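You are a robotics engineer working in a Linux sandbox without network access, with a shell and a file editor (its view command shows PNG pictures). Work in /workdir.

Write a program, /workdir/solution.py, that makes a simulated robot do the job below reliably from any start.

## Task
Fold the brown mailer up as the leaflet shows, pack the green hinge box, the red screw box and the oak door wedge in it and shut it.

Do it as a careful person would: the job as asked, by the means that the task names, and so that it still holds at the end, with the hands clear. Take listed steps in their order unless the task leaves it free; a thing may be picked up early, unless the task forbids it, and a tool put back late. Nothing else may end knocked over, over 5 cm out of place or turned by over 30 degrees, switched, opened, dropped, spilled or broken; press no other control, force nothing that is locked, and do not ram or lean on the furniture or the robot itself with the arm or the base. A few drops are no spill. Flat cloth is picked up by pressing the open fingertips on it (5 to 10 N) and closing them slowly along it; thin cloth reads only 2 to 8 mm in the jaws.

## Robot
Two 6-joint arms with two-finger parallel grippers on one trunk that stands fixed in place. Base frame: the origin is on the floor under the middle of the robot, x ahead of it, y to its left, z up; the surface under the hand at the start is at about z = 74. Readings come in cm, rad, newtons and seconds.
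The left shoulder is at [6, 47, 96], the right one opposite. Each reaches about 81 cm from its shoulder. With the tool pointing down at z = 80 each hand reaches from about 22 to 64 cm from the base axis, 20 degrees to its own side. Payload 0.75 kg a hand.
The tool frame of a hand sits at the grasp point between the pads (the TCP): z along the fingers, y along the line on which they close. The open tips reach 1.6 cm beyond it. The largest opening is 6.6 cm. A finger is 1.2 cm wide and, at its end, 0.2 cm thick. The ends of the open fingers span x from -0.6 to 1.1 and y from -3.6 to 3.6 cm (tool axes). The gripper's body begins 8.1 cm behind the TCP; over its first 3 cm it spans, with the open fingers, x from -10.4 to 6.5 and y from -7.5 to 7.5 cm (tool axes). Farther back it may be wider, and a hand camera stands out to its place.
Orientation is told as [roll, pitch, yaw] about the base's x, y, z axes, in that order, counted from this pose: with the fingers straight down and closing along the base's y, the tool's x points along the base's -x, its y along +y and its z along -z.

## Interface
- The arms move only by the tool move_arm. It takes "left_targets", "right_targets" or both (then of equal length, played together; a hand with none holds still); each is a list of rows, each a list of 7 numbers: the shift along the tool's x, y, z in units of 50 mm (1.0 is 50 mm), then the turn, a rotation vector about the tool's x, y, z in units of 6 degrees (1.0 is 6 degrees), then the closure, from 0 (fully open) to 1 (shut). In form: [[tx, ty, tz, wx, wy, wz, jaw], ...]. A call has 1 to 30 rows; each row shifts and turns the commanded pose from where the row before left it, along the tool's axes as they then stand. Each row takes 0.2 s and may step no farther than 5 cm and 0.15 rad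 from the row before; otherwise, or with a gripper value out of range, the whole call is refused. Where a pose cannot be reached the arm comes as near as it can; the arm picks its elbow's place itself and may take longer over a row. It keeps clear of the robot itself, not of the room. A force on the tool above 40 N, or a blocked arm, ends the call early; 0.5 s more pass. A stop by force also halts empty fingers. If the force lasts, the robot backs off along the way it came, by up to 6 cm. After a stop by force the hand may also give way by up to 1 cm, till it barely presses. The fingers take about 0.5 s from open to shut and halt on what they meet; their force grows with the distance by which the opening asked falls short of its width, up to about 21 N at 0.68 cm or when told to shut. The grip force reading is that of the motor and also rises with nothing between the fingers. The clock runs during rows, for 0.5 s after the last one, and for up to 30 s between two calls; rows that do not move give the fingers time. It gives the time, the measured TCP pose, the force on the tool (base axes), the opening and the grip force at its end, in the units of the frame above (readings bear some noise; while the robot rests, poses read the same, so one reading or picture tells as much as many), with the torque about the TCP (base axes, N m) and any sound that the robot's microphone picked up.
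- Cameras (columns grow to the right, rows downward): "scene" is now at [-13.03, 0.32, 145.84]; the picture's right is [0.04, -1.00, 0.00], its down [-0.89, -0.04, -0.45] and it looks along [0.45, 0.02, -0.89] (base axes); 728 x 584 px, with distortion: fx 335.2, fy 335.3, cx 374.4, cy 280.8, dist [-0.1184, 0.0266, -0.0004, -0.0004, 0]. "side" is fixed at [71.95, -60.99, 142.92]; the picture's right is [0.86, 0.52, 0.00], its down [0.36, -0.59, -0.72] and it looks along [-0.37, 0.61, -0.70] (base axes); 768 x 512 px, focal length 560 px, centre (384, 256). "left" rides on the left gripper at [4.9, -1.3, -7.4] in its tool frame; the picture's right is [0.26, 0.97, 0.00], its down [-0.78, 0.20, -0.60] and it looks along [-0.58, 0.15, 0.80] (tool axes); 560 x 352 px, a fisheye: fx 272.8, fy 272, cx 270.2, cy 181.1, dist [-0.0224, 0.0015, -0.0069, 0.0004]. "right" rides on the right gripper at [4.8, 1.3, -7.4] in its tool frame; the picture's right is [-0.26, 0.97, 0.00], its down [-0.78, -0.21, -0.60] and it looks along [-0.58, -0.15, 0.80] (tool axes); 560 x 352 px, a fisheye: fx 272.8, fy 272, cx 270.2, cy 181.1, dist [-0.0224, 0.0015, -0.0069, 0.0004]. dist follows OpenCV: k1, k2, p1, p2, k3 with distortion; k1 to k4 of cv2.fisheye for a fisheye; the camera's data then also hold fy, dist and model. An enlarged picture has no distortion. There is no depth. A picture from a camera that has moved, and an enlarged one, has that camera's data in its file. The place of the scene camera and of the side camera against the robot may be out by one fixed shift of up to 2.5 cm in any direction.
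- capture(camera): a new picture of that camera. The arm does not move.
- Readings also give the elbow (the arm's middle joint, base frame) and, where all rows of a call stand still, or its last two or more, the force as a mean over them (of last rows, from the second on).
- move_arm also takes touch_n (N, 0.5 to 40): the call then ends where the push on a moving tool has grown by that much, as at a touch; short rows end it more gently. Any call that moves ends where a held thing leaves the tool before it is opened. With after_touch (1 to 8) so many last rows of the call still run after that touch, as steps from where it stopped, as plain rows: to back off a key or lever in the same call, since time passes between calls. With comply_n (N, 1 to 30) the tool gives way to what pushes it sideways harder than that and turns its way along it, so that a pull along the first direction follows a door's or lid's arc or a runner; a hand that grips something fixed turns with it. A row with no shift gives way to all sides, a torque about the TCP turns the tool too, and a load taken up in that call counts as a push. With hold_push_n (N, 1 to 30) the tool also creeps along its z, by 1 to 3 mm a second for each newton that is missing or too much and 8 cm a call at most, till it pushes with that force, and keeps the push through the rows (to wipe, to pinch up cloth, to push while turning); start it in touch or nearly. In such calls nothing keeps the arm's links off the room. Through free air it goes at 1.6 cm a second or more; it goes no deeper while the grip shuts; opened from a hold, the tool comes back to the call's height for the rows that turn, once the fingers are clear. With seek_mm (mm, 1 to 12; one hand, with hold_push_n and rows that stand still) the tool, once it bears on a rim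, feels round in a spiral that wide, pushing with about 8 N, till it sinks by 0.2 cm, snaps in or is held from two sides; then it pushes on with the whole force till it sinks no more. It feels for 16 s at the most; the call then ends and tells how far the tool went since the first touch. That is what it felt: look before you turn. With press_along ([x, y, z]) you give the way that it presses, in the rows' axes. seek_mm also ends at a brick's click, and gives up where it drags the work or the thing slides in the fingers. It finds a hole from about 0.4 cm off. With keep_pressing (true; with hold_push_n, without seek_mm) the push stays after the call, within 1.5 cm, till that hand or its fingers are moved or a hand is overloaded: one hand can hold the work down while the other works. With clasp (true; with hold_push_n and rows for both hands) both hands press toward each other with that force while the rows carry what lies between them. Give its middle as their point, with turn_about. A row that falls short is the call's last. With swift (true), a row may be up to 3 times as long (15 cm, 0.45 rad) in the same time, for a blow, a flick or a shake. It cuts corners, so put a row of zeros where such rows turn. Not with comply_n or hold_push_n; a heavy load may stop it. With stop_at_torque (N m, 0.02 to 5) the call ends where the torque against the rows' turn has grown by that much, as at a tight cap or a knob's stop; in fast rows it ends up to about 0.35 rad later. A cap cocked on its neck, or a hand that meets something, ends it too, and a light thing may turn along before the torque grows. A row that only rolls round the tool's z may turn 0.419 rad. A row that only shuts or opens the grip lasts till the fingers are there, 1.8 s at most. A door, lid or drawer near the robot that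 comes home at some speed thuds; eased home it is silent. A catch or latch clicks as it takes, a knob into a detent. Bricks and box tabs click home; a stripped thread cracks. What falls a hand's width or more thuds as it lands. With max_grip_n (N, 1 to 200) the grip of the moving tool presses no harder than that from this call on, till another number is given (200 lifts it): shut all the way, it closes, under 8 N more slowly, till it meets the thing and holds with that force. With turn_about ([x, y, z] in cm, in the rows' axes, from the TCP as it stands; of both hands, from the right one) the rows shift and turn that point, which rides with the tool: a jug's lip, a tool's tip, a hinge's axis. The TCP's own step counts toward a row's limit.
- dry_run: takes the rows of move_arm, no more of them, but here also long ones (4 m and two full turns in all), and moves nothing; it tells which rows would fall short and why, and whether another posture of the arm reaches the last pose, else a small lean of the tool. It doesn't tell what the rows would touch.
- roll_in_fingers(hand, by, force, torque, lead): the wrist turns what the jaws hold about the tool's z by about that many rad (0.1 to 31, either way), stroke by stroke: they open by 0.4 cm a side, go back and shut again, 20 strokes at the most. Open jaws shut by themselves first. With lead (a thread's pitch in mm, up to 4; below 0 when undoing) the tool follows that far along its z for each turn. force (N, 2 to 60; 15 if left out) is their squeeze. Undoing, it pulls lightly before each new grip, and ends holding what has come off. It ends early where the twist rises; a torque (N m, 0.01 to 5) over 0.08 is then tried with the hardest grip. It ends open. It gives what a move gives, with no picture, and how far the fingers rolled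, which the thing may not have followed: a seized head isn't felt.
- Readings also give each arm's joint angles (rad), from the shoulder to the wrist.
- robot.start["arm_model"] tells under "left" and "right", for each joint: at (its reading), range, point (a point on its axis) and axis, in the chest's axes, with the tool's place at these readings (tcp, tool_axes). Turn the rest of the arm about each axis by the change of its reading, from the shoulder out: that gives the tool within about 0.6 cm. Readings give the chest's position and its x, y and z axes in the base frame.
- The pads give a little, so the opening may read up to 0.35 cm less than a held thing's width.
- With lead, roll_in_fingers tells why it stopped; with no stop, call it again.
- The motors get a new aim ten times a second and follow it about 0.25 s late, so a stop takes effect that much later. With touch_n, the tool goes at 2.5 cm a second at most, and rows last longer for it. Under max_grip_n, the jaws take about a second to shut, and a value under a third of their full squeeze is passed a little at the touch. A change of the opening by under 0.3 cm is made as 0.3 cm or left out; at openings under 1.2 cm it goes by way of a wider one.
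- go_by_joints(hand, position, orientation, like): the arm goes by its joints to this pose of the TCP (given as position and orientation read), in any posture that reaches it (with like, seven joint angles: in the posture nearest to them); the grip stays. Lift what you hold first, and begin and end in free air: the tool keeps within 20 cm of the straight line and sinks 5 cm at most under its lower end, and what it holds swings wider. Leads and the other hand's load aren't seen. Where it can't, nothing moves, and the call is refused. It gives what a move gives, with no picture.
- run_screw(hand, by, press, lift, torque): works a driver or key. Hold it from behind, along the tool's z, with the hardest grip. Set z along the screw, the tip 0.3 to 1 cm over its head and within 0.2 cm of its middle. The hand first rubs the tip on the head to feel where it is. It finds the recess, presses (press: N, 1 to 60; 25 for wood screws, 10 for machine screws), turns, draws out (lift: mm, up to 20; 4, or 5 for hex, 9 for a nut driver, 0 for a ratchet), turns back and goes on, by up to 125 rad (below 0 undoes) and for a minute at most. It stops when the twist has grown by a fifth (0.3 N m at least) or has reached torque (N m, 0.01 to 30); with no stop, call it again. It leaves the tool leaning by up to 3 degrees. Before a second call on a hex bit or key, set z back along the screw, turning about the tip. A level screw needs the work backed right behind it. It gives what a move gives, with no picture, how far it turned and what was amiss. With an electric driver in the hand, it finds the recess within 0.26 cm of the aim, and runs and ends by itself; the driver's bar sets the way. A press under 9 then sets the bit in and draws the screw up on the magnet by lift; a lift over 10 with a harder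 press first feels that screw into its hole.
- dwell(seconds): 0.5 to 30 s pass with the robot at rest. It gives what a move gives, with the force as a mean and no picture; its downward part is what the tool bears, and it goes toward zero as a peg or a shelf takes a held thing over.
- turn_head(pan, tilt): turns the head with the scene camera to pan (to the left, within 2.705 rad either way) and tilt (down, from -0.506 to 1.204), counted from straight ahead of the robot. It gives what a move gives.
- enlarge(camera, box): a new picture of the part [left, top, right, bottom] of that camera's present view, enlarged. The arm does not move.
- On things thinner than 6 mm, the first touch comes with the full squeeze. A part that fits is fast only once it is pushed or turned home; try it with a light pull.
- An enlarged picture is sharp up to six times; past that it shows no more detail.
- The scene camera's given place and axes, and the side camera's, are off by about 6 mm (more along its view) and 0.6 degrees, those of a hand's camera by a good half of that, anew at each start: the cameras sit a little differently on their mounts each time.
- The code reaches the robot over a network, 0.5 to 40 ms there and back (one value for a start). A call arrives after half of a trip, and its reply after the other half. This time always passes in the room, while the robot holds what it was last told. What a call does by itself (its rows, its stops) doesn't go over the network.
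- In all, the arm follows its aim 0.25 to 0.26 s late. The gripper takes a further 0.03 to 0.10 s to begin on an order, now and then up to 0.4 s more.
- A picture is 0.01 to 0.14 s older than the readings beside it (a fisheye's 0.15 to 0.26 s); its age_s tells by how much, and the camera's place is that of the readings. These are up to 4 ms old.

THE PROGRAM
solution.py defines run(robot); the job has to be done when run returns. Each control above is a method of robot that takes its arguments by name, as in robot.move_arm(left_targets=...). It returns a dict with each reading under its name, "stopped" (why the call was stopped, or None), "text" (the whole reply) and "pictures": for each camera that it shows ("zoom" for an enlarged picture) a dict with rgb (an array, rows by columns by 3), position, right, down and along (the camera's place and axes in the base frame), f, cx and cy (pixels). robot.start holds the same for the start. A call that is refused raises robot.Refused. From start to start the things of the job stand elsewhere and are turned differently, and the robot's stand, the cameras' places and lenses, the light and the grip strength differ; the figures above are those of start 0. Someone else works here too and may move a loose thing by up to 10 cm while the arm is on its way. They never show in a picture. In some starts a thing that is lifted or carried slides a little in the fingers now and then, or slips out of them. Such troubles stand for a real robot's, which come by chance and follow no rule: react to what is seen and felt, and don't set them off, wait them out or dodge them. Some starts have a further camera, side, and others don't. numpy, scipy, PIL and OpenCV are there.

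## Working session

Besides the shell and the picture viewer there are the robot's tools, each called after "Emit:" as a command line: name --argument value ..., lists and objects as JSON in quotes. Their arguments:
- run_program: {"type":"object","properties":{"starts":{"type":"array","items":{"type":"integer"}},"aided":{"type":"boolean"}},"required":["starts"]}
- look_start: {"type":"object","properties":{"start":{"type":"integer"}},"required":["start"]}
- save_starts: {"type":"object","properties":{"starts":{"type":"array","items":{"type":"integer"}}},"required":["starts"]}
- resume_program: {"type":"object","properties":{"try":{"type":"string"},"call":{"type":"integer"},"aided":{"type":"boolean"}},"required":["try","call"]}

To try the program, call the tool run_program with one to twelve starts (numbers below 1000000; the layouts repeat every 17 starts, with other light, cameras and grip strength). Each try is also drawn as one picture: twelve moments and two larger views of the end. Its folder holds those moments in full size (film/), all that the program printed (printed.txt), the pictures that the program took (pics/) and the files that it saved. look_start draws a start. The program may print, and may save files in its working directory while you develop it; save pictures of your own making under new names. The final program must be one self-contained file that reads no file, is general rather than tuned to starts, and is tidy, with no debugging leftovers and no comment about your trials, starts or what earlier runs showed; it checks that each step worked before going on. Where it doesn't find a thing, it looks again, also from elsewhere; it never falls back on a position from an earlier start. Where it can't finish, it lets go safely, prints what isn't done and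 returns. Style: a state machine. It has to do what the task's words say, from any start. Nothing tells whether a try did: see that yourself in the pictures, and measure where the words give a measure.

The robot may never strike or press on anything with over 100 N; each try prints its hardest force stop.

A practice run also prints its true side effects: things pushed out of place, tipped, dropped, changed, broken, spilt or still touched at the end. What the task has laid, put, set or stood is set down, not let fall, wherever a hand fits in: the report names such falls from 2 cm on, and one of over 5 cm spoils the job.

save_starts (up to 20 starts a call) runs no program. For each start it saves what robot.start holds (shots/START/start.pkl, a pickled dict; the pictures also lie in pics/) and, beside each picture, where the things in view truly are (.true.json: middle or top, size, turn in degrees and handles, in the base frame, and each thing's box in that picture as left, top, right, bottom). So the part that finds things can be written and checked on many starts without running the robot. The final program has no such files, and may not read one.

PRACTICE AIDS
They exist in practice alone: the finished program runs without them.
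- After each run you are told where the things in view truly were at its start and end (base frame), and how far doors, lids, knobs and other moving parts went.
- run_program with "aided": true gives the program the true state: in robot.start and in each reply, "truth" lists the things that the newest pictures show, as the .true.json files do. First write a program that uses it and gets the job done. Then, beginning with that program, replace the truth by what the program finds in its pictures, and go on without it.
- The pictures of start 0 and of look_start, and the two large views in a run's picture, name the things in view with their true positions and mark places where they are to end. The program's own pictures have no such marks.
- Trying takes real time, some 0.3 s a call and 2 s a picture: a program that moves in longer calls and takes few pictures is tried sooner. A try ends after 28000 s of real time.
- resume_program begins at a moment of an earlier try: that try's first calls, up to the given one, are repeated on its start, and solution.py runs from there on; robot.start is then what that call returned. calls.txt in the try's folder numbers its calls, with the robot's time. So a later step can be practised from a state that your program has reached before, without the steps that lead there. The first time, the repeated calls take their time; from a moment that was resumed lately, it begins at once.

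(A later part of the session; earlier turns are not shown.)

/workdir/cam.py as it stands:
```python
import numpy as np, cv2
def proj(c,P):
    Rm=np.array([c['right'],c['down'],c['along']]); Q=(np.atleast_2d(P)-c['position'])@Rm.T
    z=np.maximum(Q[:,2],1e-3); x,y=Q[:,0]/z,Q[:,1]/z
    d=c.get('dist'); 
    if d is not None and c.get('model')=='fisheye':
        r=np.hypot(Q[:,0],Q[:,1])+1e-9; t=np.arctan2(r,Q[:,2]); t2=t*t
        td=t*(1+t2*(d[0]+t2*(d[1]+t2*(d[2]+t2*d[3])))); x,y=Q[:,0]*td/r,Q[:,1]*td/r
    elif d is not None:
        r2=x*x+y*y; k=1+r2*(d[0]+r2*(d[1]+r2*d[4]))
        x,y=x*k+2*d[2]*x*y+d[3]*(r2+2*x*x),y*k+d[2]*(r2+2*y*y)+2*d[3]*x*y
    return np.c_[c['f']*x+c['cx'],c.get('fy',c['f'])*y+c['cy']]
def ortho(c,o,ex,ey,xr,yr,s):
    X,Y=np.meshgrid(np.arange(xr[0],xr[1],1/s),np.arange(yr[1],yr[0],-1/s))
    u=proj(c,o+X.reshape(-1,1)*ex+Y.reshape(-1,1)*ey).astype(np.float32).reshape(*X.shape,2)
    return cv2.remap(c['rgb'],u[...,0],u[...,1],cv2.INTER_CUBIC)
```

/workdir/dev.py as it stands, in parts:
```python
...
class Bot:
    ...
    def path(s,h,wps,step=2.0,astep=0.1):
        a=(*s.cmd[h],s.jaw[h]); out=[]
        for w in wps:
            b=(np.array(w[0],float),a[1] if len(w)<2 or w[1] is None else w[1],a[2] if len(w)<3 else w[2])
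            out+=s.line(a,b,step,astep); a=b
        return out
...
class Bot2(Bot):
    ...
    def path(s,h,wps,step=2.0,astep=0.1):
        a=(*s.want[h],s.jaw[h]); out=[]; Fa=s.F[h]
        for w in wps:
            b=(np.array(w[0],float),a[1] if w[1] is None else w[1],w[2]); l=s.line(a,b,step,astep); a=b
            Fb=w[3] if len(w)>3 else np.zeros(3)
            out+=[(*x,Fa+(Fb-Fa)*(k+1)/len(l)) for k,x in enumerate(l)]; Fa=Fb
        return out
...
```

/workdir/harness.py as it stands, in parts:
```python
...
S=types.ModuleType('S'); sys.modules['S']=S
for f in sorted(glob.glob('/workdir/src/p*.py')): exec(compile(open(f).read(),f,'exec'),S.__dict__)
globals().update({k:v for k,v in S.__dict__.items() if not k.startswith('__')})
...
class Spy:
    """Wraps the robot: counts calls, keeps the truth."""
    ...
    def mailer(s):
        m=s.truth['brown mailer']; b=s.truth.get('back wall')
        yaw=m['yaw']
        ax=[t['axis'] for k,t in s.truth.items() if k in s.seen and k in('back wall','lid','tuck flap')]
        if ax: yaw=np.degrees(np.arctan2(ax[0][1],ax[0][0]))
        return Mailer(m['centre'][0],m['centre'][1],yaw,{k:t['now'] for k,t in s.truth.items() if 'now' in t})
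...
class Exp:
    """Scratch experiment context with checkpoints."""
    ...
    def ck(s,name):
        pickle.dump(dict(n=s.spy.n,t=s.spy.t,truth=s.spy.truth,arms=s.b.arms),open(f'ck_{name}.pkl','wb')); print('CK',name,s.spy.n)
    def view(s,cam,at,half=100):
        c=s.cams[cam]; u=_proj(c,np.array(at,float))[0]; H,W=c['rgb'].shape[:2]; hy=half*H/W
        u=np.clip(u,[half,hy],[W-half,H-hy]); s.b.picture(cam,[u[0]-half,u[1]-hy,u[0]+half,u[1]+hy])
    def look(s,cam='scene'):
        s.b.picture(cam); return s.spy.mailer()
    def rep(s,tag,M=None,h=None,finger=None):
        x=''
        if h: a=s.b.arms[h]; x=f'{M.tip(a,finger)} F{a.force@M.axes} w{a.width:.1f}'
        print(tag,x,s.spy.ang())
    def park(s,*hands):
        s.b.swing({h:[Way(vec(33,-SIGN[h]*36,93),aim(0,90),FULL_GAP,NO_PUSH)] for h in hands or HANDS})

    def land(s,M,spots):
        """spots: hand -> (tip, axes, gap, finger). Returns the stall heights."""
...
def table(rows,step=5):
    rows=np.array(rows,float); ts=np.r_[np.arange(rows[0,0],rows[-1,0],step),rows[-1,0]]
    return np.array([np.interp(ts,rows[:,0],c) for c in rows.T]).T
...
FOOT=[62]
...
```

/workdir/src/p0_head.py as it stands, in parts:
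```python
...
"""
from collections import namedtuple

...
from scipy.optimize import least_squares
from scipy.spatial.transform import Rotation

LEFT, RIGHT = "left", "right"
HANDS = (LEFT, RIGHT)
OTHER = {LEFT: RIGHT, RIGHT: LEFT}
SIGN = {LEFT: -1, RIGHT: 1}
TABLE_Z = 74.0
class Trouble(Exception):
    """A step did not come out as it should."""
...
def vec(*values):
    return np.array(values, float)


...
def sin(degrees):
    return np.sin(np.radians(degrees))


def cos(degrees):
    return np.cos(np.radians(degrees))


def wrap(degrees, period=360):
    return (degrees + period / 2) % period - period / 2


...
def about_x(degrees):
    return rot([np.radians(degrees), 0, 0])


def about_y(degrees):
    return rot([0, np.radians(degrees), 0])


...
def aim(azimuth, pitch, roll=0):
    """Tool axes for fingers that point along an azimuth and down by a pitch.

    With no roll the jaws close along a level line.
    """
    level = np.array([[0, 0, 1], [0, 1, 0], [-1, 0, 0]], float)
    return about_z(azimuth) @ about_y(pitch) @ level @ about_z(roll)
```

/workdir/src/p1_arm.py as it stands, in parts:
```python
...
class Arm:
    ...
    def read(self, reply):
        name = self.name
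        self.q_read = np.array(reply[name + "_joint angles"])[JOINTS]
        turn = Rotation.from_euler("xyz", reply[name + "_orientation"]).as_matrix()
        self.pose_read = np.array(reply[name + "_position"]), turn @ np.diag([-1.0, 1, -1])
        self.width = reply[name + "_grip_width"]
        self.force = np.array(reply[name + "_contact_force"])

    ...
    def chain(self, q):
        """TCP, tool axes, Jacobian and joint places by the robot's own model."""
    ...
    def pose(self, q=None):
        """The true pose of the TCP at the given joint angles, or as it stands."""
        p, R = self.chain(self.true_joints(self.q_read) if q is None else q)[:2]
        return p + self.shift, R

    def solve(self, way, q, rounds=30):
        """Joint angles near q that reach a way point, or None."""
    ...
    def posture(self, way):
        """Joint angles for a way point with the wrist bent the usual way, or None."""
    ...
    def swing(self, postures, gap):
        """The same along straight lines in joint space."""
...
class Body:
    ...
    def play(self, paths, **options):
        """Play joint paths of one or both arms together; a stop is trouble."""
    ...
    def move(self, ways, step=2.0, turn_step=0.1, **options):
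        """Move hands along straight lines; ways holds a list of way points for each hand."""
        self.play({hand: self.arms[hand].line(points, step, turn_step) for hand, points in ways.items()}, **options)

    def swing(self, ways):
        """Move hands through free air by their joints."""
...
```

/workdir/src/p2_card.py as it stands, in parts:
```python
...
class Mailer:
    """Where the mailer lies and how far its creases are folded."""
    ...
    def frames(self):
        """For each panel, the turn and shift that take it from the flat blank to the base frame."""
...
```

```bash
cd /workdir && cat > solution.py <<'E'
import sys; sys.path.insert(0,'/workdir')
from harness import *
def run(robot):
    e=Exp(robot,(23,'back1')); b=e.b; L,R=LEFT,RIGHT; M=e.spy.mailer()
    H=aim(90,45)
    def push(th,X,r,az,p,F=0): return M.way(L,about_x(th)@vec(X,r,-0.45)+[0,FLOOR_Y,0.15],aim(180+az,p),push=about_x(th)@vec(0,0,F))
    b.move({L:[M.way(L,(19,3,8),aim(180,80))]})
    b.swing({L:[push(30,17,11,5,8)],R:[M.way(R,(-1,-4.3,5),H,4)]}); z=e.land(M,{R:((-1,-4.5,0.3),H,4,None)})[R]; M0=M
    b.move({R:[M0.way(R,(-1,-4.5,z),H,4,push=(0,0,-12))]}); M=e.look()
    b.move({L:[push(33,6,11,8,8)]})
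    T=table([(45,6,11,10,6,0),(65,6,9,18,12,1.5),(90,6,6.2,22,22,4),(110,6,5.4,22,30,5),(125,6,5.4,22,33,7),(150,6,5.4,22,38,11)])
    b.move({L:[push(*t) for t in T]},step=1.0,turn_step=0.12); e.rep('top',M,L); b.robot.dwell(seconds=8); e.look('side'); e.rep('dwelt',M,L)
    b.move({L:[push(*t[:5]) for t in T[:10:-1]]+[push(70,6,6,22,25),push(70,17,7,22,25)]},step=1.5); e.rep('off')
    b.move({R:[M0.way(R,(-1,-4.5,z),H,4,push=(0,0,-7)),M0.way(R,(-1,-0.5,z),H,4,push=(0,0,-7))]},step=1); e.rep('drag')
    b.move({R:[M0.way(R,(-1,-1,z),H,4),M0.way(R,(-1,-1.5,5),H,4),M0.way(R,(5,-4,8),H,4)]}); M=e.look(); e.rep('lift'); e.ck('back2')
    out=(0,-1,0); H=aim(180,44); ht=(8.9,1.5,0.3); F=8; X=-4; r=6.25
    def way(X,u,z,lean=8,g=6.5,push=(0,0,0)): return M.way(L,(X,-FLOOR_Y-u,z),about_y(lean)@aim(90,78,-90),g,out,push)
    b.swing({R:[M.way(R,(14,0,10),H,2),M.way(R,(8.9,1.5,3),H,2)],L:[way(14,4,9),way(X,7.4,5)]})
    z=e.land(M,{R:(ht,H,2,None),L:((X,-13,0),about_y(8)@aim(90,78,-90),6.5,out)}); z0=z[L]; M0=M
    def hold(F): return M0.way(R,(*ht[:2],z[R]),H,2,push=(0,-F*0.3,-16))
    b.move({R:[hold(0)]}); M=e.look()
    b.move({R:[hold(F/2),hold(F)],L:[way(X,r,z0,push=(0,F/2,-2)),way(X,r,z0,push=(0,F,0))]},step=0.4); e.rep('edge',M,L,out)
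    ts=np.arange(6,73,6); Fs=[np.interp(t,[30,70],[F,5]) for t in ts]
    b.move({R:[hold(f*cos(t)) for t,f in zip(ts,Fs)],L:[way(X,r*cos(t),z0+r*sin(t),push=vec(0,cos(t),-sin(t))*f) for t,f in zip(ts,Fs)]},step=0.7); e.rep(ts[-1],M,L,out)
    b.robot.dwell(seconds=4)
    b.move({R:[hold(0)],L:[way(X,5,4.5),way(-3,7.2,3,12),way(-2.5,7.2,1,15)]},step=1); e.look('side'); e.rep('seat',M,L,out)
    T=table([(25,5.3,1,6.5,0),(45,3.8,2.7,6.5,2),(73,1.25,4.2,6.5,3.5),(90,0.1,4.7,3,4),(110,-1.5,4.5,2.5,5),(125,-2.6,4.0,2.5,7),(150,-4.1,2.6,2.5,10)])
    for k in range(0,len(T),5):
        b.move({L:[way(-2,u,z,18,g,vec(0,sin(t),cos(t))*f) for t,u,z,g,f in T[k:k+5]]},step=0.8); e.rep(T[k:k+5][-1,0],M,L,out)
    b.robot.dwell(seconds=8); e.view('side',M.origin+[0,0,5],130); e.rep('dwelt',M,L,out)
    b.move({L:[way(-2,u,z,18,3.5) for t,u,z,g,f in T[:9:-1]]+[way(-2,2.2,9,18,3.5)]},step=1.5); e.look('side'); e.rep('off')
    b.move({R:[M0.way(R,(*ht[:2],z[R]),H,2),M0.way(R,(10,1.5,3),H,2),M0.way(R,(16,0,10),H,2)]}); e.park(); e.look(); e.rep('done');  e.view('side',M.origin+[0,0,5],130); e.rep('done'); e.ck('front')
E
```

```text
(no output)
```

Emit:
resume_program --try "023_start6" --call 51 --aided true

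```text
start 6: the program ran to its end; ended at 167 s after 40 calls; force stops 0; side effects: none; picture: runs/030_start6/film.png
truly, at the start (base frame, cm): brown mailer middle [32.4, -5.9, 74.1], turned -98.0 degrees; green hinge box middle [24.9, 40.8, 74.9], turned -17.0 degrees; brown mailer inside top [32.8, -5.9, 74.3], turned -98.0 degrees; red screw box middle [28.6, -34.8, 74.9], turned -167.0 degrees; oak door wedge middle [42.0, -30.8, 74.9], turned 155.0 degrees; brown mailer right back ear middle [39.4, -18.7, 74.1], turned to 0.0 degrees (shut 90.0, open 0.0); brown mailer right lid wing middle [48.3, -18.9, 74.1], turned to 0.0 degrees (shut 90.0, open 0.0); brown mailer right wall top middle [30.2, -22.0, 74.1], turned to 0.0 degrees (shut 90.0, open 0.0); brown mailer left outer wall middle [34.1, 6.7, 74.1], turned to -0.0 degrees (shut 90.0, open 0.0); brown mailer right inner wall middle [29.7, -25.4, 74.1], turned to 0.0 degrees (shut 90.0, open 0.0); brown mailer left wall top middle [34.6, 10.2, 74.1], turned to 0.0 degrees (shut 90.0, open 0.0); brown mailer right outer wall middle [30.7, -18.5, 74.1], turned to -0.0 degrees (shut 90.0, open 0.0); brown mailer left inner wall middle [35.0, 13.6, 74.1], turned to 0.0 degrees (shut 90.0, open 0.0); brown mailer left back ear middle [42.6, 4.6, 74.1], turned to 0.0 degrees (shut 90.0, open 0.0); brown mailer left front ear middle [25.4, 6.9, 74.1], turned to -0.0 degrees (shut 90.0, open 0.0); brown mailer back wall middle [41.1, -7.1, 74.1], turned to -0.0 degrees (shut 90.0, open 0.0)
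truly, at the end (base frame, cm): brown mailer middle [36.3, -0.4, 74.2], turned -67.0 degrees; green hinge box middle [24.9, 40.8, 74.9], turned -17.0 degrees; brown mailer inside top [36.7, -0.3, 74.3], turned -67.0 degrees; red screw box middle [28.6, -34.8, 74.9], turned -167.0 degrees; oak door wedge middle [42.0, -30.8, 74.9], turned 155.0 degrees; brown mailer left lid wing middle [41.1, 13.2, 85.3], turned to 15.1 degrees (shut 90.0, open 0.0); brown mailer left inner wall middle [28.6, 17.6, 74.2], turned to 0.1 degrees (shut 90.0, open 0.0); brown mailer right inner wall middle [44.1, -18.5, 74.2], turned to 0.0 degrees (shut 90.0, open 0.0); brown mailer left back ear middle [37.7, 12.9, 77.0], turned to 1.2 degrees (shut 90.0, open 0.0); brown mailer right front ear middle [33.0, -14.6, 74.2], turned to 0.2 degrees (shut 90.0, open 0.0); brown mailer left wall top middle [30.0, 14.5, 74.2], turned to 0.3 degrees (shut 90.0, open 0.0); brown mailer right wall top middle [42.7, -15.4, 74.2], turned to 0.2 degrees (shut 90.0, open 0.0); brown mailer left outer wall middle [31.3, 11.3, 74.2], turned to 0.0 degrees (shut 90.0, open 0.0); brown mailer right outer wall middle [41.4, -12.2, 74.2], turned to -0.0 degrees (shut 90.0, open 0.0); brown mailer right back ear middle [47.0, -8.6, 77.0], turned to -0.6 degrees (shut 90.0, open 0.0); brown mailer tuck flap middle [49.4, 5.2, 92.2], turned to -1.3 degrees (shut 90.0, open 0.0)
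truly, parts that move: brown mailer right back ear turns from 90 (shut) to 0 (open) degrees: 0 at the start, -0.6 to 0.1 on the way, -0.6 at the end; brown mailer right lid wing turns from 90 (shut) to 0 (open) degrees: 0 at the start, 0 to 0.2 on the way, 0.1 at the end; brown mailer right wall top turns from 90 (shut) to 0 (open) degrees: 0 at the start, 0 to 0.2 on the way, 0.2 at the end; brown mailer left outer wall turns from 90 (shut) to 0 (open) degrees: -0 at the start, -0 to -0 on the way, 0 at the end; brown mailer right inner wall turns from 90 (shut) to 0 (open) degrees: 0 at the start, 0 to 0 on the way, 0 at the end; brown mailer left wall top turns from 90 (shut) to 0 (open) degrees: 0 at the start, 0 to 0.3 on the way, 0.3 at the end; brown mailer right outer wall turns from 90 (shut) to 0 (open) degrees: -0 at the start, -0 to 0.1 on the way, -0 at the end; brown mailer left inner wall turns from 90 (shut) to 0 (open) degrees: 0 at the start, 0 to 0.1 on the way, 0.1 at the end
   ! call 53 l.cube/table=0.1
   ! call 54 l.cube/table=0.1
   ! call 55 l.cube/table=0.1
  land right (-1, -4.5, 0.3) err 0.61 d 0.1 F [-0.7 -4.3  7.5]
   ! call 56 l.cube/table=0.1
   ! call 58 l.cube/table=0.2
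top [6.1  1.76 4.07] F[ 5.93 11.68 10.9 ] w0.0 B=138 lBE=-5 lW=19 lid=-21 |[37.1, 0.0, 74.1] -89 t0
dwelt [6.1  1.76 4.07] F[ 5.93 11.68 10.9 ] w0.0 B=141 TK=-4 lBE=-12 lW=19 lid=-25 |[37.1, 0.1, 74.1] -88 t0
off  B=79 TK~-4 lW=19 lid=-11 |[37.1, 0.0, 74.1] -88 t0
drag  B=78 TK~-4 lW=19 lid=-10 |[38.7, 0.9, 74.1] -87 t0
lift  B=78 TK~-4 lW=19 lid~-10 |[38.7, 0.9, 74.1] -87 t0
CK back2 65
  land right (8.9, 1.5, 0.3) err 0.64 d 0.1 F [-2.  -1.8  6.2]
  land left (-4, -13, 0) err 0.04 d 0.5 F [-2.1  5.6 14.7]
edge [ -3.57 -12.2    0.03] F[-13.07 -12.01   3.2 ] w6.6 B=76 TK~-4 lW~19 lid=-10 |[36.1, -1.0, 74.1] -66 t0
72 [-3.15 -7.04  4.53] F[ 0.12 -0.75 -3.  ] w6.5 B=76 TK~-4 lW~19 lid=-10 |[36.2, -0.9, 74.1] -67 t0
seat [ -2.36 -12.6    0.7 ] F[ 6.72  0.5  -3.2 ] w6.5 B=76 TK~-4 lW~19 lid=-10 |[36.2, -0.9, 74.1] -67 t0
45.0 [-1.94 -8.74  2.82] F[-0.1   0.02 -2.9 ] w6.5 B=76 TK~-4 lW~19 lid=-10 |[36.3, -0.9, 74.1] -67 t0
70.0 [-1.74 -5.73  4.11] F[ 0.07 -0.53 -3.7 ] w6.5 B=76 TK~-4 lW~19 lid=-10 |[36.3, -0.9, 74.1] -67 t0
95.0 [-1.6  -3.53  4.86] F[-2.37 -1.27 -0.6 ] w3.0 B=76 TK~-4 lW~19 lid=-10 |[36.3, -0.9, 74.1] -67 t0
120.0 [-1.09 -1.25  3.7 ] F[-5.25 -3.34  1.  ] w2.5 B=76 TK~-4 lW=19 lid=-10 |[36.3, -0.9, 74.1] -67 t0
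   ! call 82 l.d405/right arm=0.5
145.0 [-0.5   0.01  1.45] F[-5.84 -2.78  1.  ] w2.5 B=76 TK~-4 lW=19 lid=-10 |[36.3, -0.9, 74.1] -67 t0
   ! call 83 l.d405/right arm=0.1
150.0 [-0.42  0.04  0.93] F[-5.65 -1.59  1.  ] w2.5 B=76 TK~-4 lW=19 lid=-10 |[36.3, -0.9, 74.1] -67 t0
dwelt [-0.42  0.04  0.93] F[-5.65 -1.59  1.  ] w2.5 B=76 TK~-4 lW=19 lid=-10 |[36.3, -0.8, 74.1] -67 t0
   ! call 86 l.d405/right arm=0.1
off  B=76 TK~-4 lW=19 lid=-10 |[36.3, -0.8, 74.1] -67 t0
done  B~76 lW=15 lid~-10 |[36.3, -0.4, 74.2] -67 t0
done  B~76 lW=15 lid~-10 |[36.3, -0.4, 74.2] -67 t0
CK front 91
```

```bash
cd /workdir && cat > src/p3_room.py <<'E'
# --------------------------------------------------------------------------
# Keeping clear
# --------------------------------------------------------------------------

DECK_X, DECK_Z = 17.5, 83.0   # front edge and top of the robot's own deck
LEAFLET_LEAN = 30
MARGIN = 1.8


def block(xs, ys, zs):
    """Points all through a box, no more than about 2.5 cm apart."""
    grids = np.meshgrid(*(np.linspace(a, b, int((b - a) / 2.6) + 2) for a, b in (xs, ys, zs)))
    return np.stack(grids, -1).reshape(-1, 3)


def finger_points():
    back = np.linspace(0, 8.6, 6)
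    spans = np.interp(back, [0, 6.8, 8.6], [-0.5, -2.7, -2]), np.interp(back, [0, 5.1, 6.6, 8.6], [0.6, 1.6, 2.8, 1.8])
    faces = np.interp(back, [0, 8.1], [0, 0.65]), np.interp(back, [0, 5, 7.1], [0.15, 2.3, 2.55])
    return np.vstack([np.c_[x, y, TIP - back] for x in spans for y in faces])


FINGER = finger_points()
GRIPPER = {hand: np.vstack([block((-1.8, 1.8), (-7.5, 7.5), (-9.8, -7)),
                            block((3.8, 6.1), (1.3 * s - 1.2, 1.3 * s + 1.2), (-8.7, -6.7)),
                            block((-10.4, -6), (-2.1, 2.1), (-13.7, -9.2)),
                            block((-6, -3.5), (-1.2, 1.2), (-13, -10.5)),
                            block((-2.5, 2.5), (-2.5, 2.5), (-22, -11))]) for hand, s in SIGN.items()}
FOREARM = block((-1.2, 1.2), (-1.2, 1.2), (-1.2, 1.2)) * 2


def arm_points(arm, q, gap):
    """Points on the fingers, the gripper and the forearm."""
    p, R, _, joints = arm.chain(q)
    finger = FINGER + [0, gap / 2, 0]
    tool = np.vstack([finger, finger * [1, -1, 1], GRIPPER[arm.name]]) @ R.T + p
    return np.vstack([tool, *(FOREARM + spot for spot in np.linspace(joints[2], joints[4], 8))]) + arm.shift


def panel_distance(points, outline):
    """The least distance of points from a panel, both as in the flat blank."""
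    low, high = outline.min(0) - 3, outline.max(0) + 3
    points = points[((points > low) & (points < high)).all(1)]
    polygon = outline[:, :2].astype(np.float32)
    return min((np.hypot(min(0, cv2.pointPolygonTest(polygon, (x, y), True)), z - CARD / 2)
                for x, y, z in points.tolist()), default=3)


class Room:
    """What the arms have to keep clear of, and ways round it."""

    def __init__(self, body):
        self.body = body
        self.mailer = None
        self.leaflet_x = 60.0
        self.floor = TABLE_Z + 1.0

    def clearance(self, points, panels, other):
        ahead, above = points[:, 0] - DECK_X, points[:, 2] - DECK_Z
        gaps = [np.where((ahead > 0) & (above > 0), np.hypot(ahead, above), np.maximum(ahead, above)).min(),
                points[:, 2].min() - self.floor,
                ((self.leaflet_x - points[:, 0]) * cos(LEAFLET_LEAN) + (points[:, 2] - TABLE_Z) * sin(LEAFLET_LEAN)).min(),
                other.query(points, distance_upper_bound=6)[0].min() - 1]
        gaps += [panel_distance((points - shift) @ turn, outline) for turn, shift, outline in panels]
        return np.minimum(gaps, MARGIN)

    def route(self, hand, goal, other_posture):
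        """Postures that lead a hand to a way point through free air, or None."""
        arm, other = self.body.arms[hand], self.body.arms[OTHER[hand]]
        other = cKDTree(arm_points(other, other_posture, other.gap))
        panels = [(turn, shift, PANELS[name].outline) for name, (turn, shift) in self.mailer.frames().items()
                  if turn[2, 2] < 0.99 or abs(shift[2] - TABLE_Z) > 0.5] if self.mailer else []
        gap = max(arm.gap, goal.gap)

        def room_at(q):
            return self.clearance(arm_points(arm, q, gap), panels, other)

        nodes = [arm.q, arm.posture(goal), arm.posture(parked(hand))]
        if nodes[1] is None:
            raise Trouble(f"the {hand} arm has no posture for the next step")
        outward = vec(0, -SIGN[hand], 0)
        for q in nodes[:2]:
            p, R = arm.pose(q)
            for shift in (-7 * R[:, 2], vec(0, 0, 7), vec(0, 0, 7) + 8 * outward, vec(0, 0, 4) + 16 * outward,
                          vec(-4, 0, 14), vec(-4, 0, 14) + 14 * outward):
                nodes.append(arm.solve(Way(p + shift, R, gap, NO_PUSH), q))
        nodes = [q for q in nodes if q is not None]
        rooms = [room_at(q) for q in nodes]
        tips = [arm.pose(q)[0] for q in nodes]

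        def length(i, j):
            return np.linalg.norm(tips[i] - tips[j]) + 14 * np.abs(nodes[i] - nodes[j]).max()

        def free(i, j):
            least = np.minimum(rooms[i] if i < 2 else MARGIN, rooms[j] if j < 2 else MARGIN) - 0.3
            return all((room_at(q) >= least).all()
                       for q in np.linspace(nodes[j], nodes[i], int(length(i, j) / 2) + 2)[:-1])

        queue, reached = [(0, [0])], set()
        while queue:
            cost, path = heapq.heappop(queue)
            if path[-1] in reached or len(path) > 1 and not free(*path[-2:]):
                continue
            if path[-1] == 1:
                return [nodes[k] for k in path[1:]]
            reached.add(path[-1])
            for k in set(range(len(nodes))) - reached:
                heapq.heappush(queue, (cost + length(path[-1], k) + 3, path + [k]))
        return None

    def travel(self, goals):
        """Bring hands to way points through free air: together where that is safe, else in turn."""
        arms = self.body.arms
        for order in (list(goals), list(goals)[::-1]):
            postures, routes = {hand: arms[hand].q for hand in HANDS}, {}
            for hand in order:
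                routes[hand] = self.route(hand, goals[hand], postures[OTHER[hand]])
                if routes[hand] is None:
                    break
                postures[hand] = routes[hand][-1]
            else:
                paths = {hand: arms[hand].swing(routes[hand], goals[hand].gap) for hand in order}
                for turn in [order] if self.apart(paths) else [[hand] for hand in order]:
                    self.body.play({hand: paths[hand] for hand in turn})
                return
        raise Trouble(f"no free way for the {' and '.join(goals)} hand")

    def apart(self, paths):
        """Whether two paths can be played at the same time."""
        for k in range(max(map(len, paths.values())) if len(paths) > 1 else 0):
            left, right = (arm_points(self.body.arms[hand], *paths[hand][min(k, len(paths[hand]) - 1)][:2])
                           for hand in HANDS)
            if cKDTree(left).query(right)[0].min() < 3:
                return False
        return True


def parked(hand, gap=FULL_GAP):
    return Way(vec(33, -36 * SIGN[hand], 93), aim(0, 90), gap, NO_PUSH)
E
sed -i 's/^from collections import namedtuple/import heapq\nfrom collections import namedtuple/; s/^from scipy.spatial.transform import Rotation/from scipy.spatial import cKDTree\nfrom scipy.spatial.transform import Rotation/' src/p0_head.py
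cat >> harness.py <<'E'
def _go(s,goals):
    import time; t=time.process_time()
    room=Room(s.b); room.mailer=s.spy.mailer(); room.leaflet_x=FOOT[0]; room.travel(goals)
    t=time.process_time()-t
    if t>3: print('   travel cpu %.1f'%t)
Exp.go=_go
Exp.park=lambda s,*hands: s.go({h:parked(h) for h in hands or HANDS})
def _mailer(s):
    m=s.truth['brown mailer']; yaw=m['yaw']
    ys=[np.degrees(np.arctan2(t['axis'][1],t['axis'][0])) for k,t in s.truth.items() if k in s.seen and k in('back wall','lid','tuck flap')]
    pv={k:np.array(t['pivot']) for k,t in s.truth.items() if k in s.seen and k.endswith('outer wall')}
    if len(pv)==2: d=pv['right outer wall']-pv['left outer wall']; ys.append(np.degrees(np.arctan2(d[1],d[0])))
    yaw+=np.clip(np.mean([wrap(y-yaw) for y in ys]+[0]),-0.5,0.5)
    return Mailer(m['centre'][0],m['centre'][1],yaw,{k:t['now'] for k,t in s.truth.items() if 'now' in t})
Spy.mailer=_mailer
E
cat > solution.py <<'E'
import sys; sys.path.insert(0,'/workdir')
from harness import *
def run(robot):
    e=Exp(robot,(30,'back2')); b=e.b; L,R=LEFT,RIGHT; M=e.spy.mailer()
    out=(0,-1,0); H=aim(180,44); ht=(8.9,1.5,0.3); F=8; X=-4; r=6.25
    def way(X,u,z,lean=8,g=6.5,push=(0,0,0)): return M.way(L,(X,-FLOOR_Y-u,z),about_y(lean)@aim(90,78,-90),g,out,push)
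    e.go({R:M.way(R,(8.9,1.5,3),H,2),L:way(X,7.4,3)}); M=e.look(); e.rep('there')
    z=e.land(M,{R:(ht,H,2,None),L:((X,-13,0),about_y(8)@aim(90,78,-90),6.5,out)}); z0=z[L]; M0=M
    def hold(F): return M0.way(R,(*ht[:2],z[R]),H,2,push=(0,-F*0.3,-16))
    b.move({R:[hold(0)]}); M=e.look()
    b.move({R:[hold(F/2),hold(F)],L:[way(X,r,z0,push=(0,F/2,-2)),way(X,r,z0,push=(0,F,0))]},step=0.4); e.rep('edge',M,L,out)
    ts=np.arange(6,73,6); Fs=[np.interp(t,[30,70],[F,5]) for t in ts]
    b.move({R:[hold(f*cos(t)) for t,f in zip(ts,Fs)],L:[way(X,r*cos(t),z0+r*sin(t),push=vec(0,cos(t),-sin(t))*f) for t,f in zip(ts,Fs)]},step=0.7); e.rep(ts[-1],M,L,out)
    b.robot.dwell(seconds=4)
    b.move({R:[hold(0)],L:[way(X,5,4.5),way(-3,7.2,3,12),way(-2.5,7.2,1,15)]},step=1); e.look('side'); e.rep('seat',M,L,out)
    T=table([(25,5.3,1,6.5,0),(45,3.8,2.7,6.5,2),(73,1.25,4.2,6.5,3.5),(90,0.1,4.7,3,4),(110,-1.5,4.5,2.5,5),(125,-2.6,4.0,2.5,7),(150,-4.1,2.6,2.5,10)])
    for k in range(0,len(T),5):
        b.move({L:[way(-2,u,z,18,g,vec(0,sin(t),cos(t))*f) for t,u,z,g,f in T[k:k+5]]},step=0.8); e.rep(T[k:k+5][-1,0],M,L,out)
    b.robot.dwell(seconds=8); e.view('side',M.origin+[0,0,5],130); e.rep('dwelt',M,L,out)
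    b.move({L:[way(-2,u,z,18,3.5) for t,u,z,g,f in T[:9:-1]]+[way(-2,2.2,9,18,3.5)]},step=1.5); e.look('side'); e.rep('off')
    b.move({R:[M0.way(R,(*ht[:2],z[R]),H,2),M0.way(R,(10,1.5,3),H,2)]}); e.park(); e.look(); e.rep('done');  e.view('side',M.origin+[0,0,5],130); e.rep('done'); e.ck('front')
E
```

```text
(no output)
```

Emit:
resume_program --try "030_start6" --call 65 --aided true

```text
start 6: the program ran to its end; ended at 172 s after 28 calls; force stops 0; side effects: none; picture: runs/031_start6/film.png
truly, at the start (base frame, cm): brown mailer middle [32.4, -5.9, 74.1], turned -98.0 degrees; green hinge box middle [24.9, 40.8, 74.9], turned -17.0 degrees; brown mailer inside top [32.8, -5.9, 74.3], turned -98.0 degrees; red screw box middle [28.6, -34.8, 74.9], turned -167.0 degrees; oak door wedge middle [42.0, -30.8, 74.9], turned 155.0 degrees; brown mailer right back ear middle [39.4, -18.7, 74.1], turned to 0.0 degrees (shut 90.0, open 0.0); brown mailer right lid wing middle [48.3, -18.9, 74.1], turned to 0.0 degrees (shut 90.0, open 0.0); brown mailer right wall top middle [30.2, -22.0, 74.1], turned to 0.0 degrees (shut 90.0, open 0.0); brown mailer left outer wall middle [34.1, 6.7, 74.1], turned to -0.0 degrees (shut 90.0, open 0.0); brown mailer right inner wall middle [29.7, -25.4, 74.1], turned to 0.0 degrees (shut 90.0, open 0.0); brown mailer left wall top middle [34.6, 10.2, 74.1], turned to 0.0 degrees (shut 90.0, open 0.0); brown mailer right outer wall middle [30.7, -18.5, 74.1], turned to -0.0 degrees (shut 90.0, open 0.0); brown mailer left inner wall middle [35.0, 13.6, 74.1], turned to 0.0 degrees (shut 90.0, open 0.0); brown mailer left back ear middle [42.6, 4.6, 74.1], turned to 0.0 degrees (shut 90.0, open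 0.0); brown mailer left front ear middle [25.4, 6.9, 74.1], turned to -0.0 degrees (shut 90.0, open 0.0); brown mailer back wall middle [41.1, -7.1, 74.1], turned to -0.0 degrees (shut 90.0, open 0.0)
truly, at the end (base frame, cm): brown mailer middle [39.0, 0.9, 74.1], turned -89.0 degrees; green hinge box middle [24.9, 40.8, 74.9], turned -17.0 degrees; brown mailer inside top [39.4, 1.0, 74.3], turned -89.0 degrees; red screw box middle [28.6, -34.8, 74.9], turned -167.0 degrees; oak door wedge middle [42.0, -30.8, 74.9], turned 155.0 degrees; brown mailer left inner wall middle [38.7, 20.6, 74.2], turned to 0.1 degrees (shut 90.0, open 0.0); brown mailer right inner wall middle [39.4, -18.7, 74.2], turned to 0.0 degrees (shut 90.0, open 0.0); brown mailer left wall top middle [38.7, 17.2, 74.2], turned to 0.3 degrees (shut 90.0, open 0.0); brown mailer right wall top middle [39.3, -15.3, 74.2], turned to 0.2 degrees (shut 90.0, open 0.0); brown mailer left lid wing middle [47.3, 11.8, 85.7], turned to 18.9 degrees (shut 90.0, open 0.0); brown mailer left outer wall middle [38.8, 13.7, 74.2], turned to 0.0 degrees (shut 90.0, open 0.0); brown mailer left front ear middle [30.1, 12.5, 74.2], turned to 0.1 degrees (shut 90.0, open 0.0); brown mailer left back ear middle [45.1, 12.8, 77.1], turned to -0.6 degrees (shut 90.0, open 0.0); brown mailer right front ear middle [30.6, -11.0, 74.2], turned to 0.5 degrees (shut 90.0, open 0.0); brown mailer right outer wall middle [39.3, -11.8, 74.2], turned to 0.0 degrees (shut 90.0, open 0.0); brown mailer right lid wing middle [48.4, -9.7, 85.4], turned to 0.1 degrees (shut 90.0, open 0.0)
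truly, parts that move: brown mailer right back ear turns from 90 (shut) to 0 (open) degrees: 0 at the start, -0.6 to 0.1 on the way, -0.6 at the end; brown mailer right lid wing turns from 90 (shut) to 0 (open) degrees: 0 at the start, 0 to 0.2 on the way, 0.1 at the end; brown mailer right wall top turns from 90 (shut) to 0 (open) degrees: 0 at the start, 0 to 0.2 on the way, 0.2 at the end; brown mailer left outer wall turns from 90 (shut) to 0 (open) degrees: -0 at the start, -0 to 0.1 on the way, 0 at the end; brown mailer right inner wall turns from 90 (shut) to 0 (open) degrees: 0 at the start, 0 to 0 on the way, 0 at the end; brown mailer left wall top turns from 90 (shut) to 0 (open) degrees: 0 at the start, 0 to 0.3 on the way, 0.3 at the end; brown mailer right outer wall turns from 90 (shut) to 0 (open) degrees: -0 at the start, -0 to 0.4 on the way, 0 at the end; brown mailer left inner wall turns from 90 (shut) to 0 (open) degrees: 0 at the start, 0 to 0.1 on the way, 0.1 at the end
there  B=78 lW~19 lid=-10 |[38.7, 0.9, 74.1] -87 t0
  land right (8.9, 1.5, 0.3) err 0.58 d 0.1 F [-2.4 -3.4  6.6]
  land left (-4, -13, 0) err 0.07 d 0.5 F [-2.5  6.6  8.1]
edge [ -4.02 -11.78   0.11] F[ -5.32 -11.78   1.  ] w6.6 B=78 lW~19 lid=-10 |[38.8, 0.9, 74.2] -88 t0
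72 [-3.25 -7.28  5.26] F[-6.17 -3.83  0.6 ] w6.5 B=78 lW~19 lid=-10 |[39.1, 1.0, 74.2] -89 t0
seat [ -2.29 -12.81   0.97] F[4.   2.23 0.1 ] w6.5 B=78 lW~19 lid=-10 |[39.1, 1.0, 74.2] -89 t0
45.0 [-1.99 -8.83  2.96] F[ 2.33  0.7  -3.8 ] w6.5 B=78 lW~19 lid=-10 |[39.1, 1.0, 74.2] -89 t0
70.0 [-1.55 -5.93  4.2 ] F[-0.23 -0.59 -3.4 ] w6.5 B=78 lW~19 lid=-10 |[39.1, 1.0, 74.2] -89 t0
95.0 [-1.23 -4.06  4.82] F[-2.22 -2.61 -1.  ] w3.0 B=78 lW~19 lid=-10 |[39.1, 1.0, 74.2] -89 t0
120.0 [-0.68 -1.81  3.78] F[-5.24 -3.17  2.2 ] w2.5 B=78 lW~19 lid=-10 |[39.1, 1.0, 74.2] -89 t0
145.0 [-0.35 -0.48  1.63] F[-4.59 -4.2   1.9 ] w2.5 B=78 lW~19 lid=-10 |[39.1, 1.0, 74.2] -89 t0
150.0 [-0.32 -0.4   1.22] F[-4.25 -3.32  2.3 ] w2.5 B=78 lW~19 lid=-10 |[39.0, 1.0, 74.2] -89 t0
dwelt [-0.32 -0.4   1.22] F[-4.25 -3.32  2.3 ] w2.5 B=78 lW~19 lid=-10 |[39.0, 1.0, 74.2] -89 t0
off  B=78 lW=19 lid=-10 |[39.0, 1.0, 74.2] -89 t0
done  B~78 lW=19 lid~-10 |[39.0, 0.9, 74.1] -89 t0
done  B~78 lW=19 lid~-10 |[39.0, 0.9, 74.1] -89 t0
CK front 93
```

```bash
cd /workdir && python3 - <<'E'
s=open('solution.py').read()
s=s.replace("lean=8,","lean=0,").replace("about_y(8)@aim","aim").replace("ts=np.arange(6,73,6)","ts=np.r_[3,np.arange(7,73,6)]")
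s=s.replace("e.rep('edge',M,L,out)","e.look('side'); e.rep('edge',M,L,out)")
open('solution.py','w').write(s)
E
```

```text
(no output)
```

Emit:
resume_program --try "030_start6" --call 65 --aided true

```text
start 6: the program ran to its end; ended at 172 s after 29 calls; force stops 0; side effects: none; picture: runs/032_start6/film.png
truly, at the start (base frame, cm): brown mailer middle [32.4, -5.9, 74.1], turned -98.0 degrees; green hinge box middle [24.9, 40.8, 74.9], turned -17.0 degrees; brown mailer inside top [32.8, -5.9, 74.3], turned -98.0 degrees; red screw box middle [28.6, -34.8, 74.9], turned -167.0 degrees; oak door wedge middle [42.0, -30.8, 74.9], turned 155.0 degrees; brown mailer right back ear middle [39.4, -18.7, 74.1], turned to 0.0 degrees (shut 90.0, open 0.0); brown mailer right lid wing middle [48.3, -18.9, 74.1], turned to 0.0 degrees (shut 90.0, open 0.0); brown mailer right wall top middle [30.2, -22.0, 74.1], turned to 0.0 degrees (shut 90.0, open 0.0); brown mailer left outer wall middle [34.1, 6.7, 74.1], turned to -0.0 degrees (shut 90.0, open 0.0); brown mailer right inner wall middle [29.7, -25.4, 74.1], turned to 0.0 degrees (shut 90.0, open 0.0); brown mailer left wall top middle [34.6, 10.2, 74.1], turned to 0.0 degrees (shut 90.0, open 0.0); brown mailer right outer wall middle [30.7, -18.5, 74.1], turned to -0.0 degrees (shut 90.0, open 0.0); brown mailer left inner wall middle [35.0, 13.6, 74.1], turned to 0.0 degrees (shut 90.0, open 0.0); brown mailer left back ear middle [42.6, 4.6, 74.1], turned to 0.0 degrees (shut 90.0, open 0.0); brown mailer left front ear middle [25.4, 6.9, 74.1], turned to -0.0 degrees (shut 90.0, open 0.0); brown mailer back wall middle [41.1, -7.1, 74.1], turned to -0.0 degrees (shut 90.0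, open 0.0)
truly, at the end (base frame, cm): brown mailer middle [40.4, 1.1, 74.1], turned -95.0 degrees; green hinge box middle [24.9, 40.8, 74.9], turned -17.0 degrees; brown mailer inside top [40.8, 1.0, 74.3], turned -95.0 degrees; red screw box middle [28.6, -34.8, 74.9], turned -167.0 degrees; oak door wedge middle [42.0, -30.8, 74.9], turned 155.0 degrees; brown mailer left inner wall middle [42.0, 20.7, 74.2], turned to 0.1 degrees (shut 90.0, open 0.0); brown mailer right inner wall middle [38.8, -18.5, 74.2], turned to 0.0 degrees (shut 90.0, open 0.0); brown mailer left front ear middle [35.4, 13.3, 77.1], turned to -1.0 degrees (shut 90.0, open 0.0); brown mailer left wall top middle [41.7, 17.3, 74.2], turned to 0.3 degrees (shut 90.0, open 0.0); brown mailer right wall top middle [39.1, -15.1, 74.2], turned to 0.2 degrees (shut 90.0, open 0.0); brown mailer right front ear middle [33.2, -10.1, 77.1], turned to -6.9 degrees (shut 90.0, open 0.0); brown mailer left outer wall middle [41.4, 13.8, 74.2], turned to 0.1 degrees (shut 90.0, open 0.0); brown mailer right lid wing middle [48.8, -10.4, 85.3], turned to 0.1 degrees (shut 90.0, open 0.0); brown mailer left lid wing middle [49.9, 11.0, 85.6], turned to 18.9 degrees (shut 90.0, open 0.0); brown mailer right outer wall middle [39.3, -11.6, 74.2], turned to 0.0 degrees (shut 90.0, open 0.0); brown mailer right back ear middle [45.8, -11.1, 77.1], turned to -0.6 degrees (shut 90.0, open 0.0)
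truly, parts that move: brown mailer right back ear turns from 90 (shut) to 0 (open) degrees: 0 at the start, -0.6 to 0 on the way, -0.6 at the end; brown mailer right lid wing turns from 90 (shut) to 0 (open) degrees: 0 at the start, 0 to 0.1 on the way, 0.1 at the end; brown mailer right wall top turns from 90 (shut) to 0 (open) degrees: 0 at the start, 0 to 0.2 on the way, 0.2 at the end; brown mailer left outer wall turns from 90 (shut) to 0 (open) degrees: -0 at the start, -0 to 0.1 on the way, 0.1 at the end; brown mailer right inner wall turns from 90 (shut) to 0 (open) degrees: 0 at the start, 0 to 0 on the way, 0 at the end; brown mailer left wall top turns from 90 (shut) to 0 (open) degrees: 0 at the start, 0 to 0.3 on the way, 0.3 at the end; brown mailer right outer wall turns from 90 (shut) to 0 (open) degrees: -0 at the start, -0 to 2.3 on the way, 0 at the end; brown mailer left inner wall turns from 90 (shut) to 0 (open) degrees: 0 at the start, 0 to 0.1 on the way, 0.1 at the end
there  B=78 TK~-4 lW~19 lid=-10 |[38.7, 0.9, 74.1] -87 t0
  land right (8.9, 1.5, 0.3) err 0.62 d 0.1 F [-2.7 -3.4  7.4]
  land left (-4, -13, 0) err -0.01 d 0.5 F [-2.9  6.2 10.5]
edge [ -3.94 -11.71  -0.04] F[ -5.37 -12.88   0.5 ] w6.6 B=78 TK~-4 lW~19 lid=-10 |[38.8, 0.9, 74.2] -88 t0
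67 [-3.44 -9.56  4.25] F[-9.06 -8.01 -0.2 ] w6.6 B=77 F=43 TK~-4 lW~19 lid=-10 rO=2 |[39.7, 1.1, 74.5] -92 t2
seat [ -2.29 -12.92   0.86] F[ 3.28  1.86 -0.2 ] w6.5 B=77 F=23 TK~-4 lW~19 lid=-10 |[39.8, 1.1, 74.2] -92 t0
45.0 [-1.92 -9.89  2.4 ] F[ 0.56 -3.23 -4.3 ] w6.5 B=77 F=33 TK~-4 lW~19 lid=-10 |[39.8, 1.1, 74.3] -92 t1
70.0 [-2.17 -7.76  4.05] F[-0.17 -3.9  -2.8 ] w6.5 B=77 F=58 TK~-4 lW~19 lid=-10 |[39.8, 1.1, 74.2] -92 t0
95.0 [-1.78 -5.65  4.5 ] F[-1.78 -6.33 -1.2 ] w3.0 B=77 F=76 TK~-4 lW~19 lid=-10 |[40.3, 1.1, 74.2] -94 t0
120.0 [-1.79 -3.36  4.13] F[-2.31 -7.11  4.8 ] w2.6 B=77 F=105 TK~-4 lW~19 lid=-10 |[40.3, 1.1, 74.1] -94 t0
145.0 [-1.66 -1.55  2.76] F[-3.83 -7.44 10.7 ] w2.6 B=77 F=138 TK~-4 lFE=-2 lW~19 lid=-10 rFE=-8 |[40.3, 1.1, 74.1] -95 t0
150.0 [-1.7  -1.5   2.66] F[-5.6  -8.96 15.  ] w2.6 B=77 F=140 TK~-4 lFE=-5 lW~19 lid=-10 rFE=-12 |[40.3, 1.1, 74.1] -95 t0
dwelt [-1.7  -1.5   2.66] F[-5.6  -8.96 15.  ] w2.6 B=77 F=143 TK~-4 lFE=-13 lW~19 lid=-10 rFE=-18 |[40.4, 1.1, 74.1] -95 t0
off  B=76 F=84 TK~-4 lW~19 lid=-10 rFE=-7 |[40.4, 1.1, 74.2] -95 t0
done  B~76 F~84 TK~-4 lW=19 lid~-10 rFE=-7 |[40.4, 1.1, 74.1] -95 t0
done  B~76 F~84 TK~-4 lW=19 lid~-10 rFE=-7 |[40.4, 1.1, 74.1] -95 t0
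CK front 94
```

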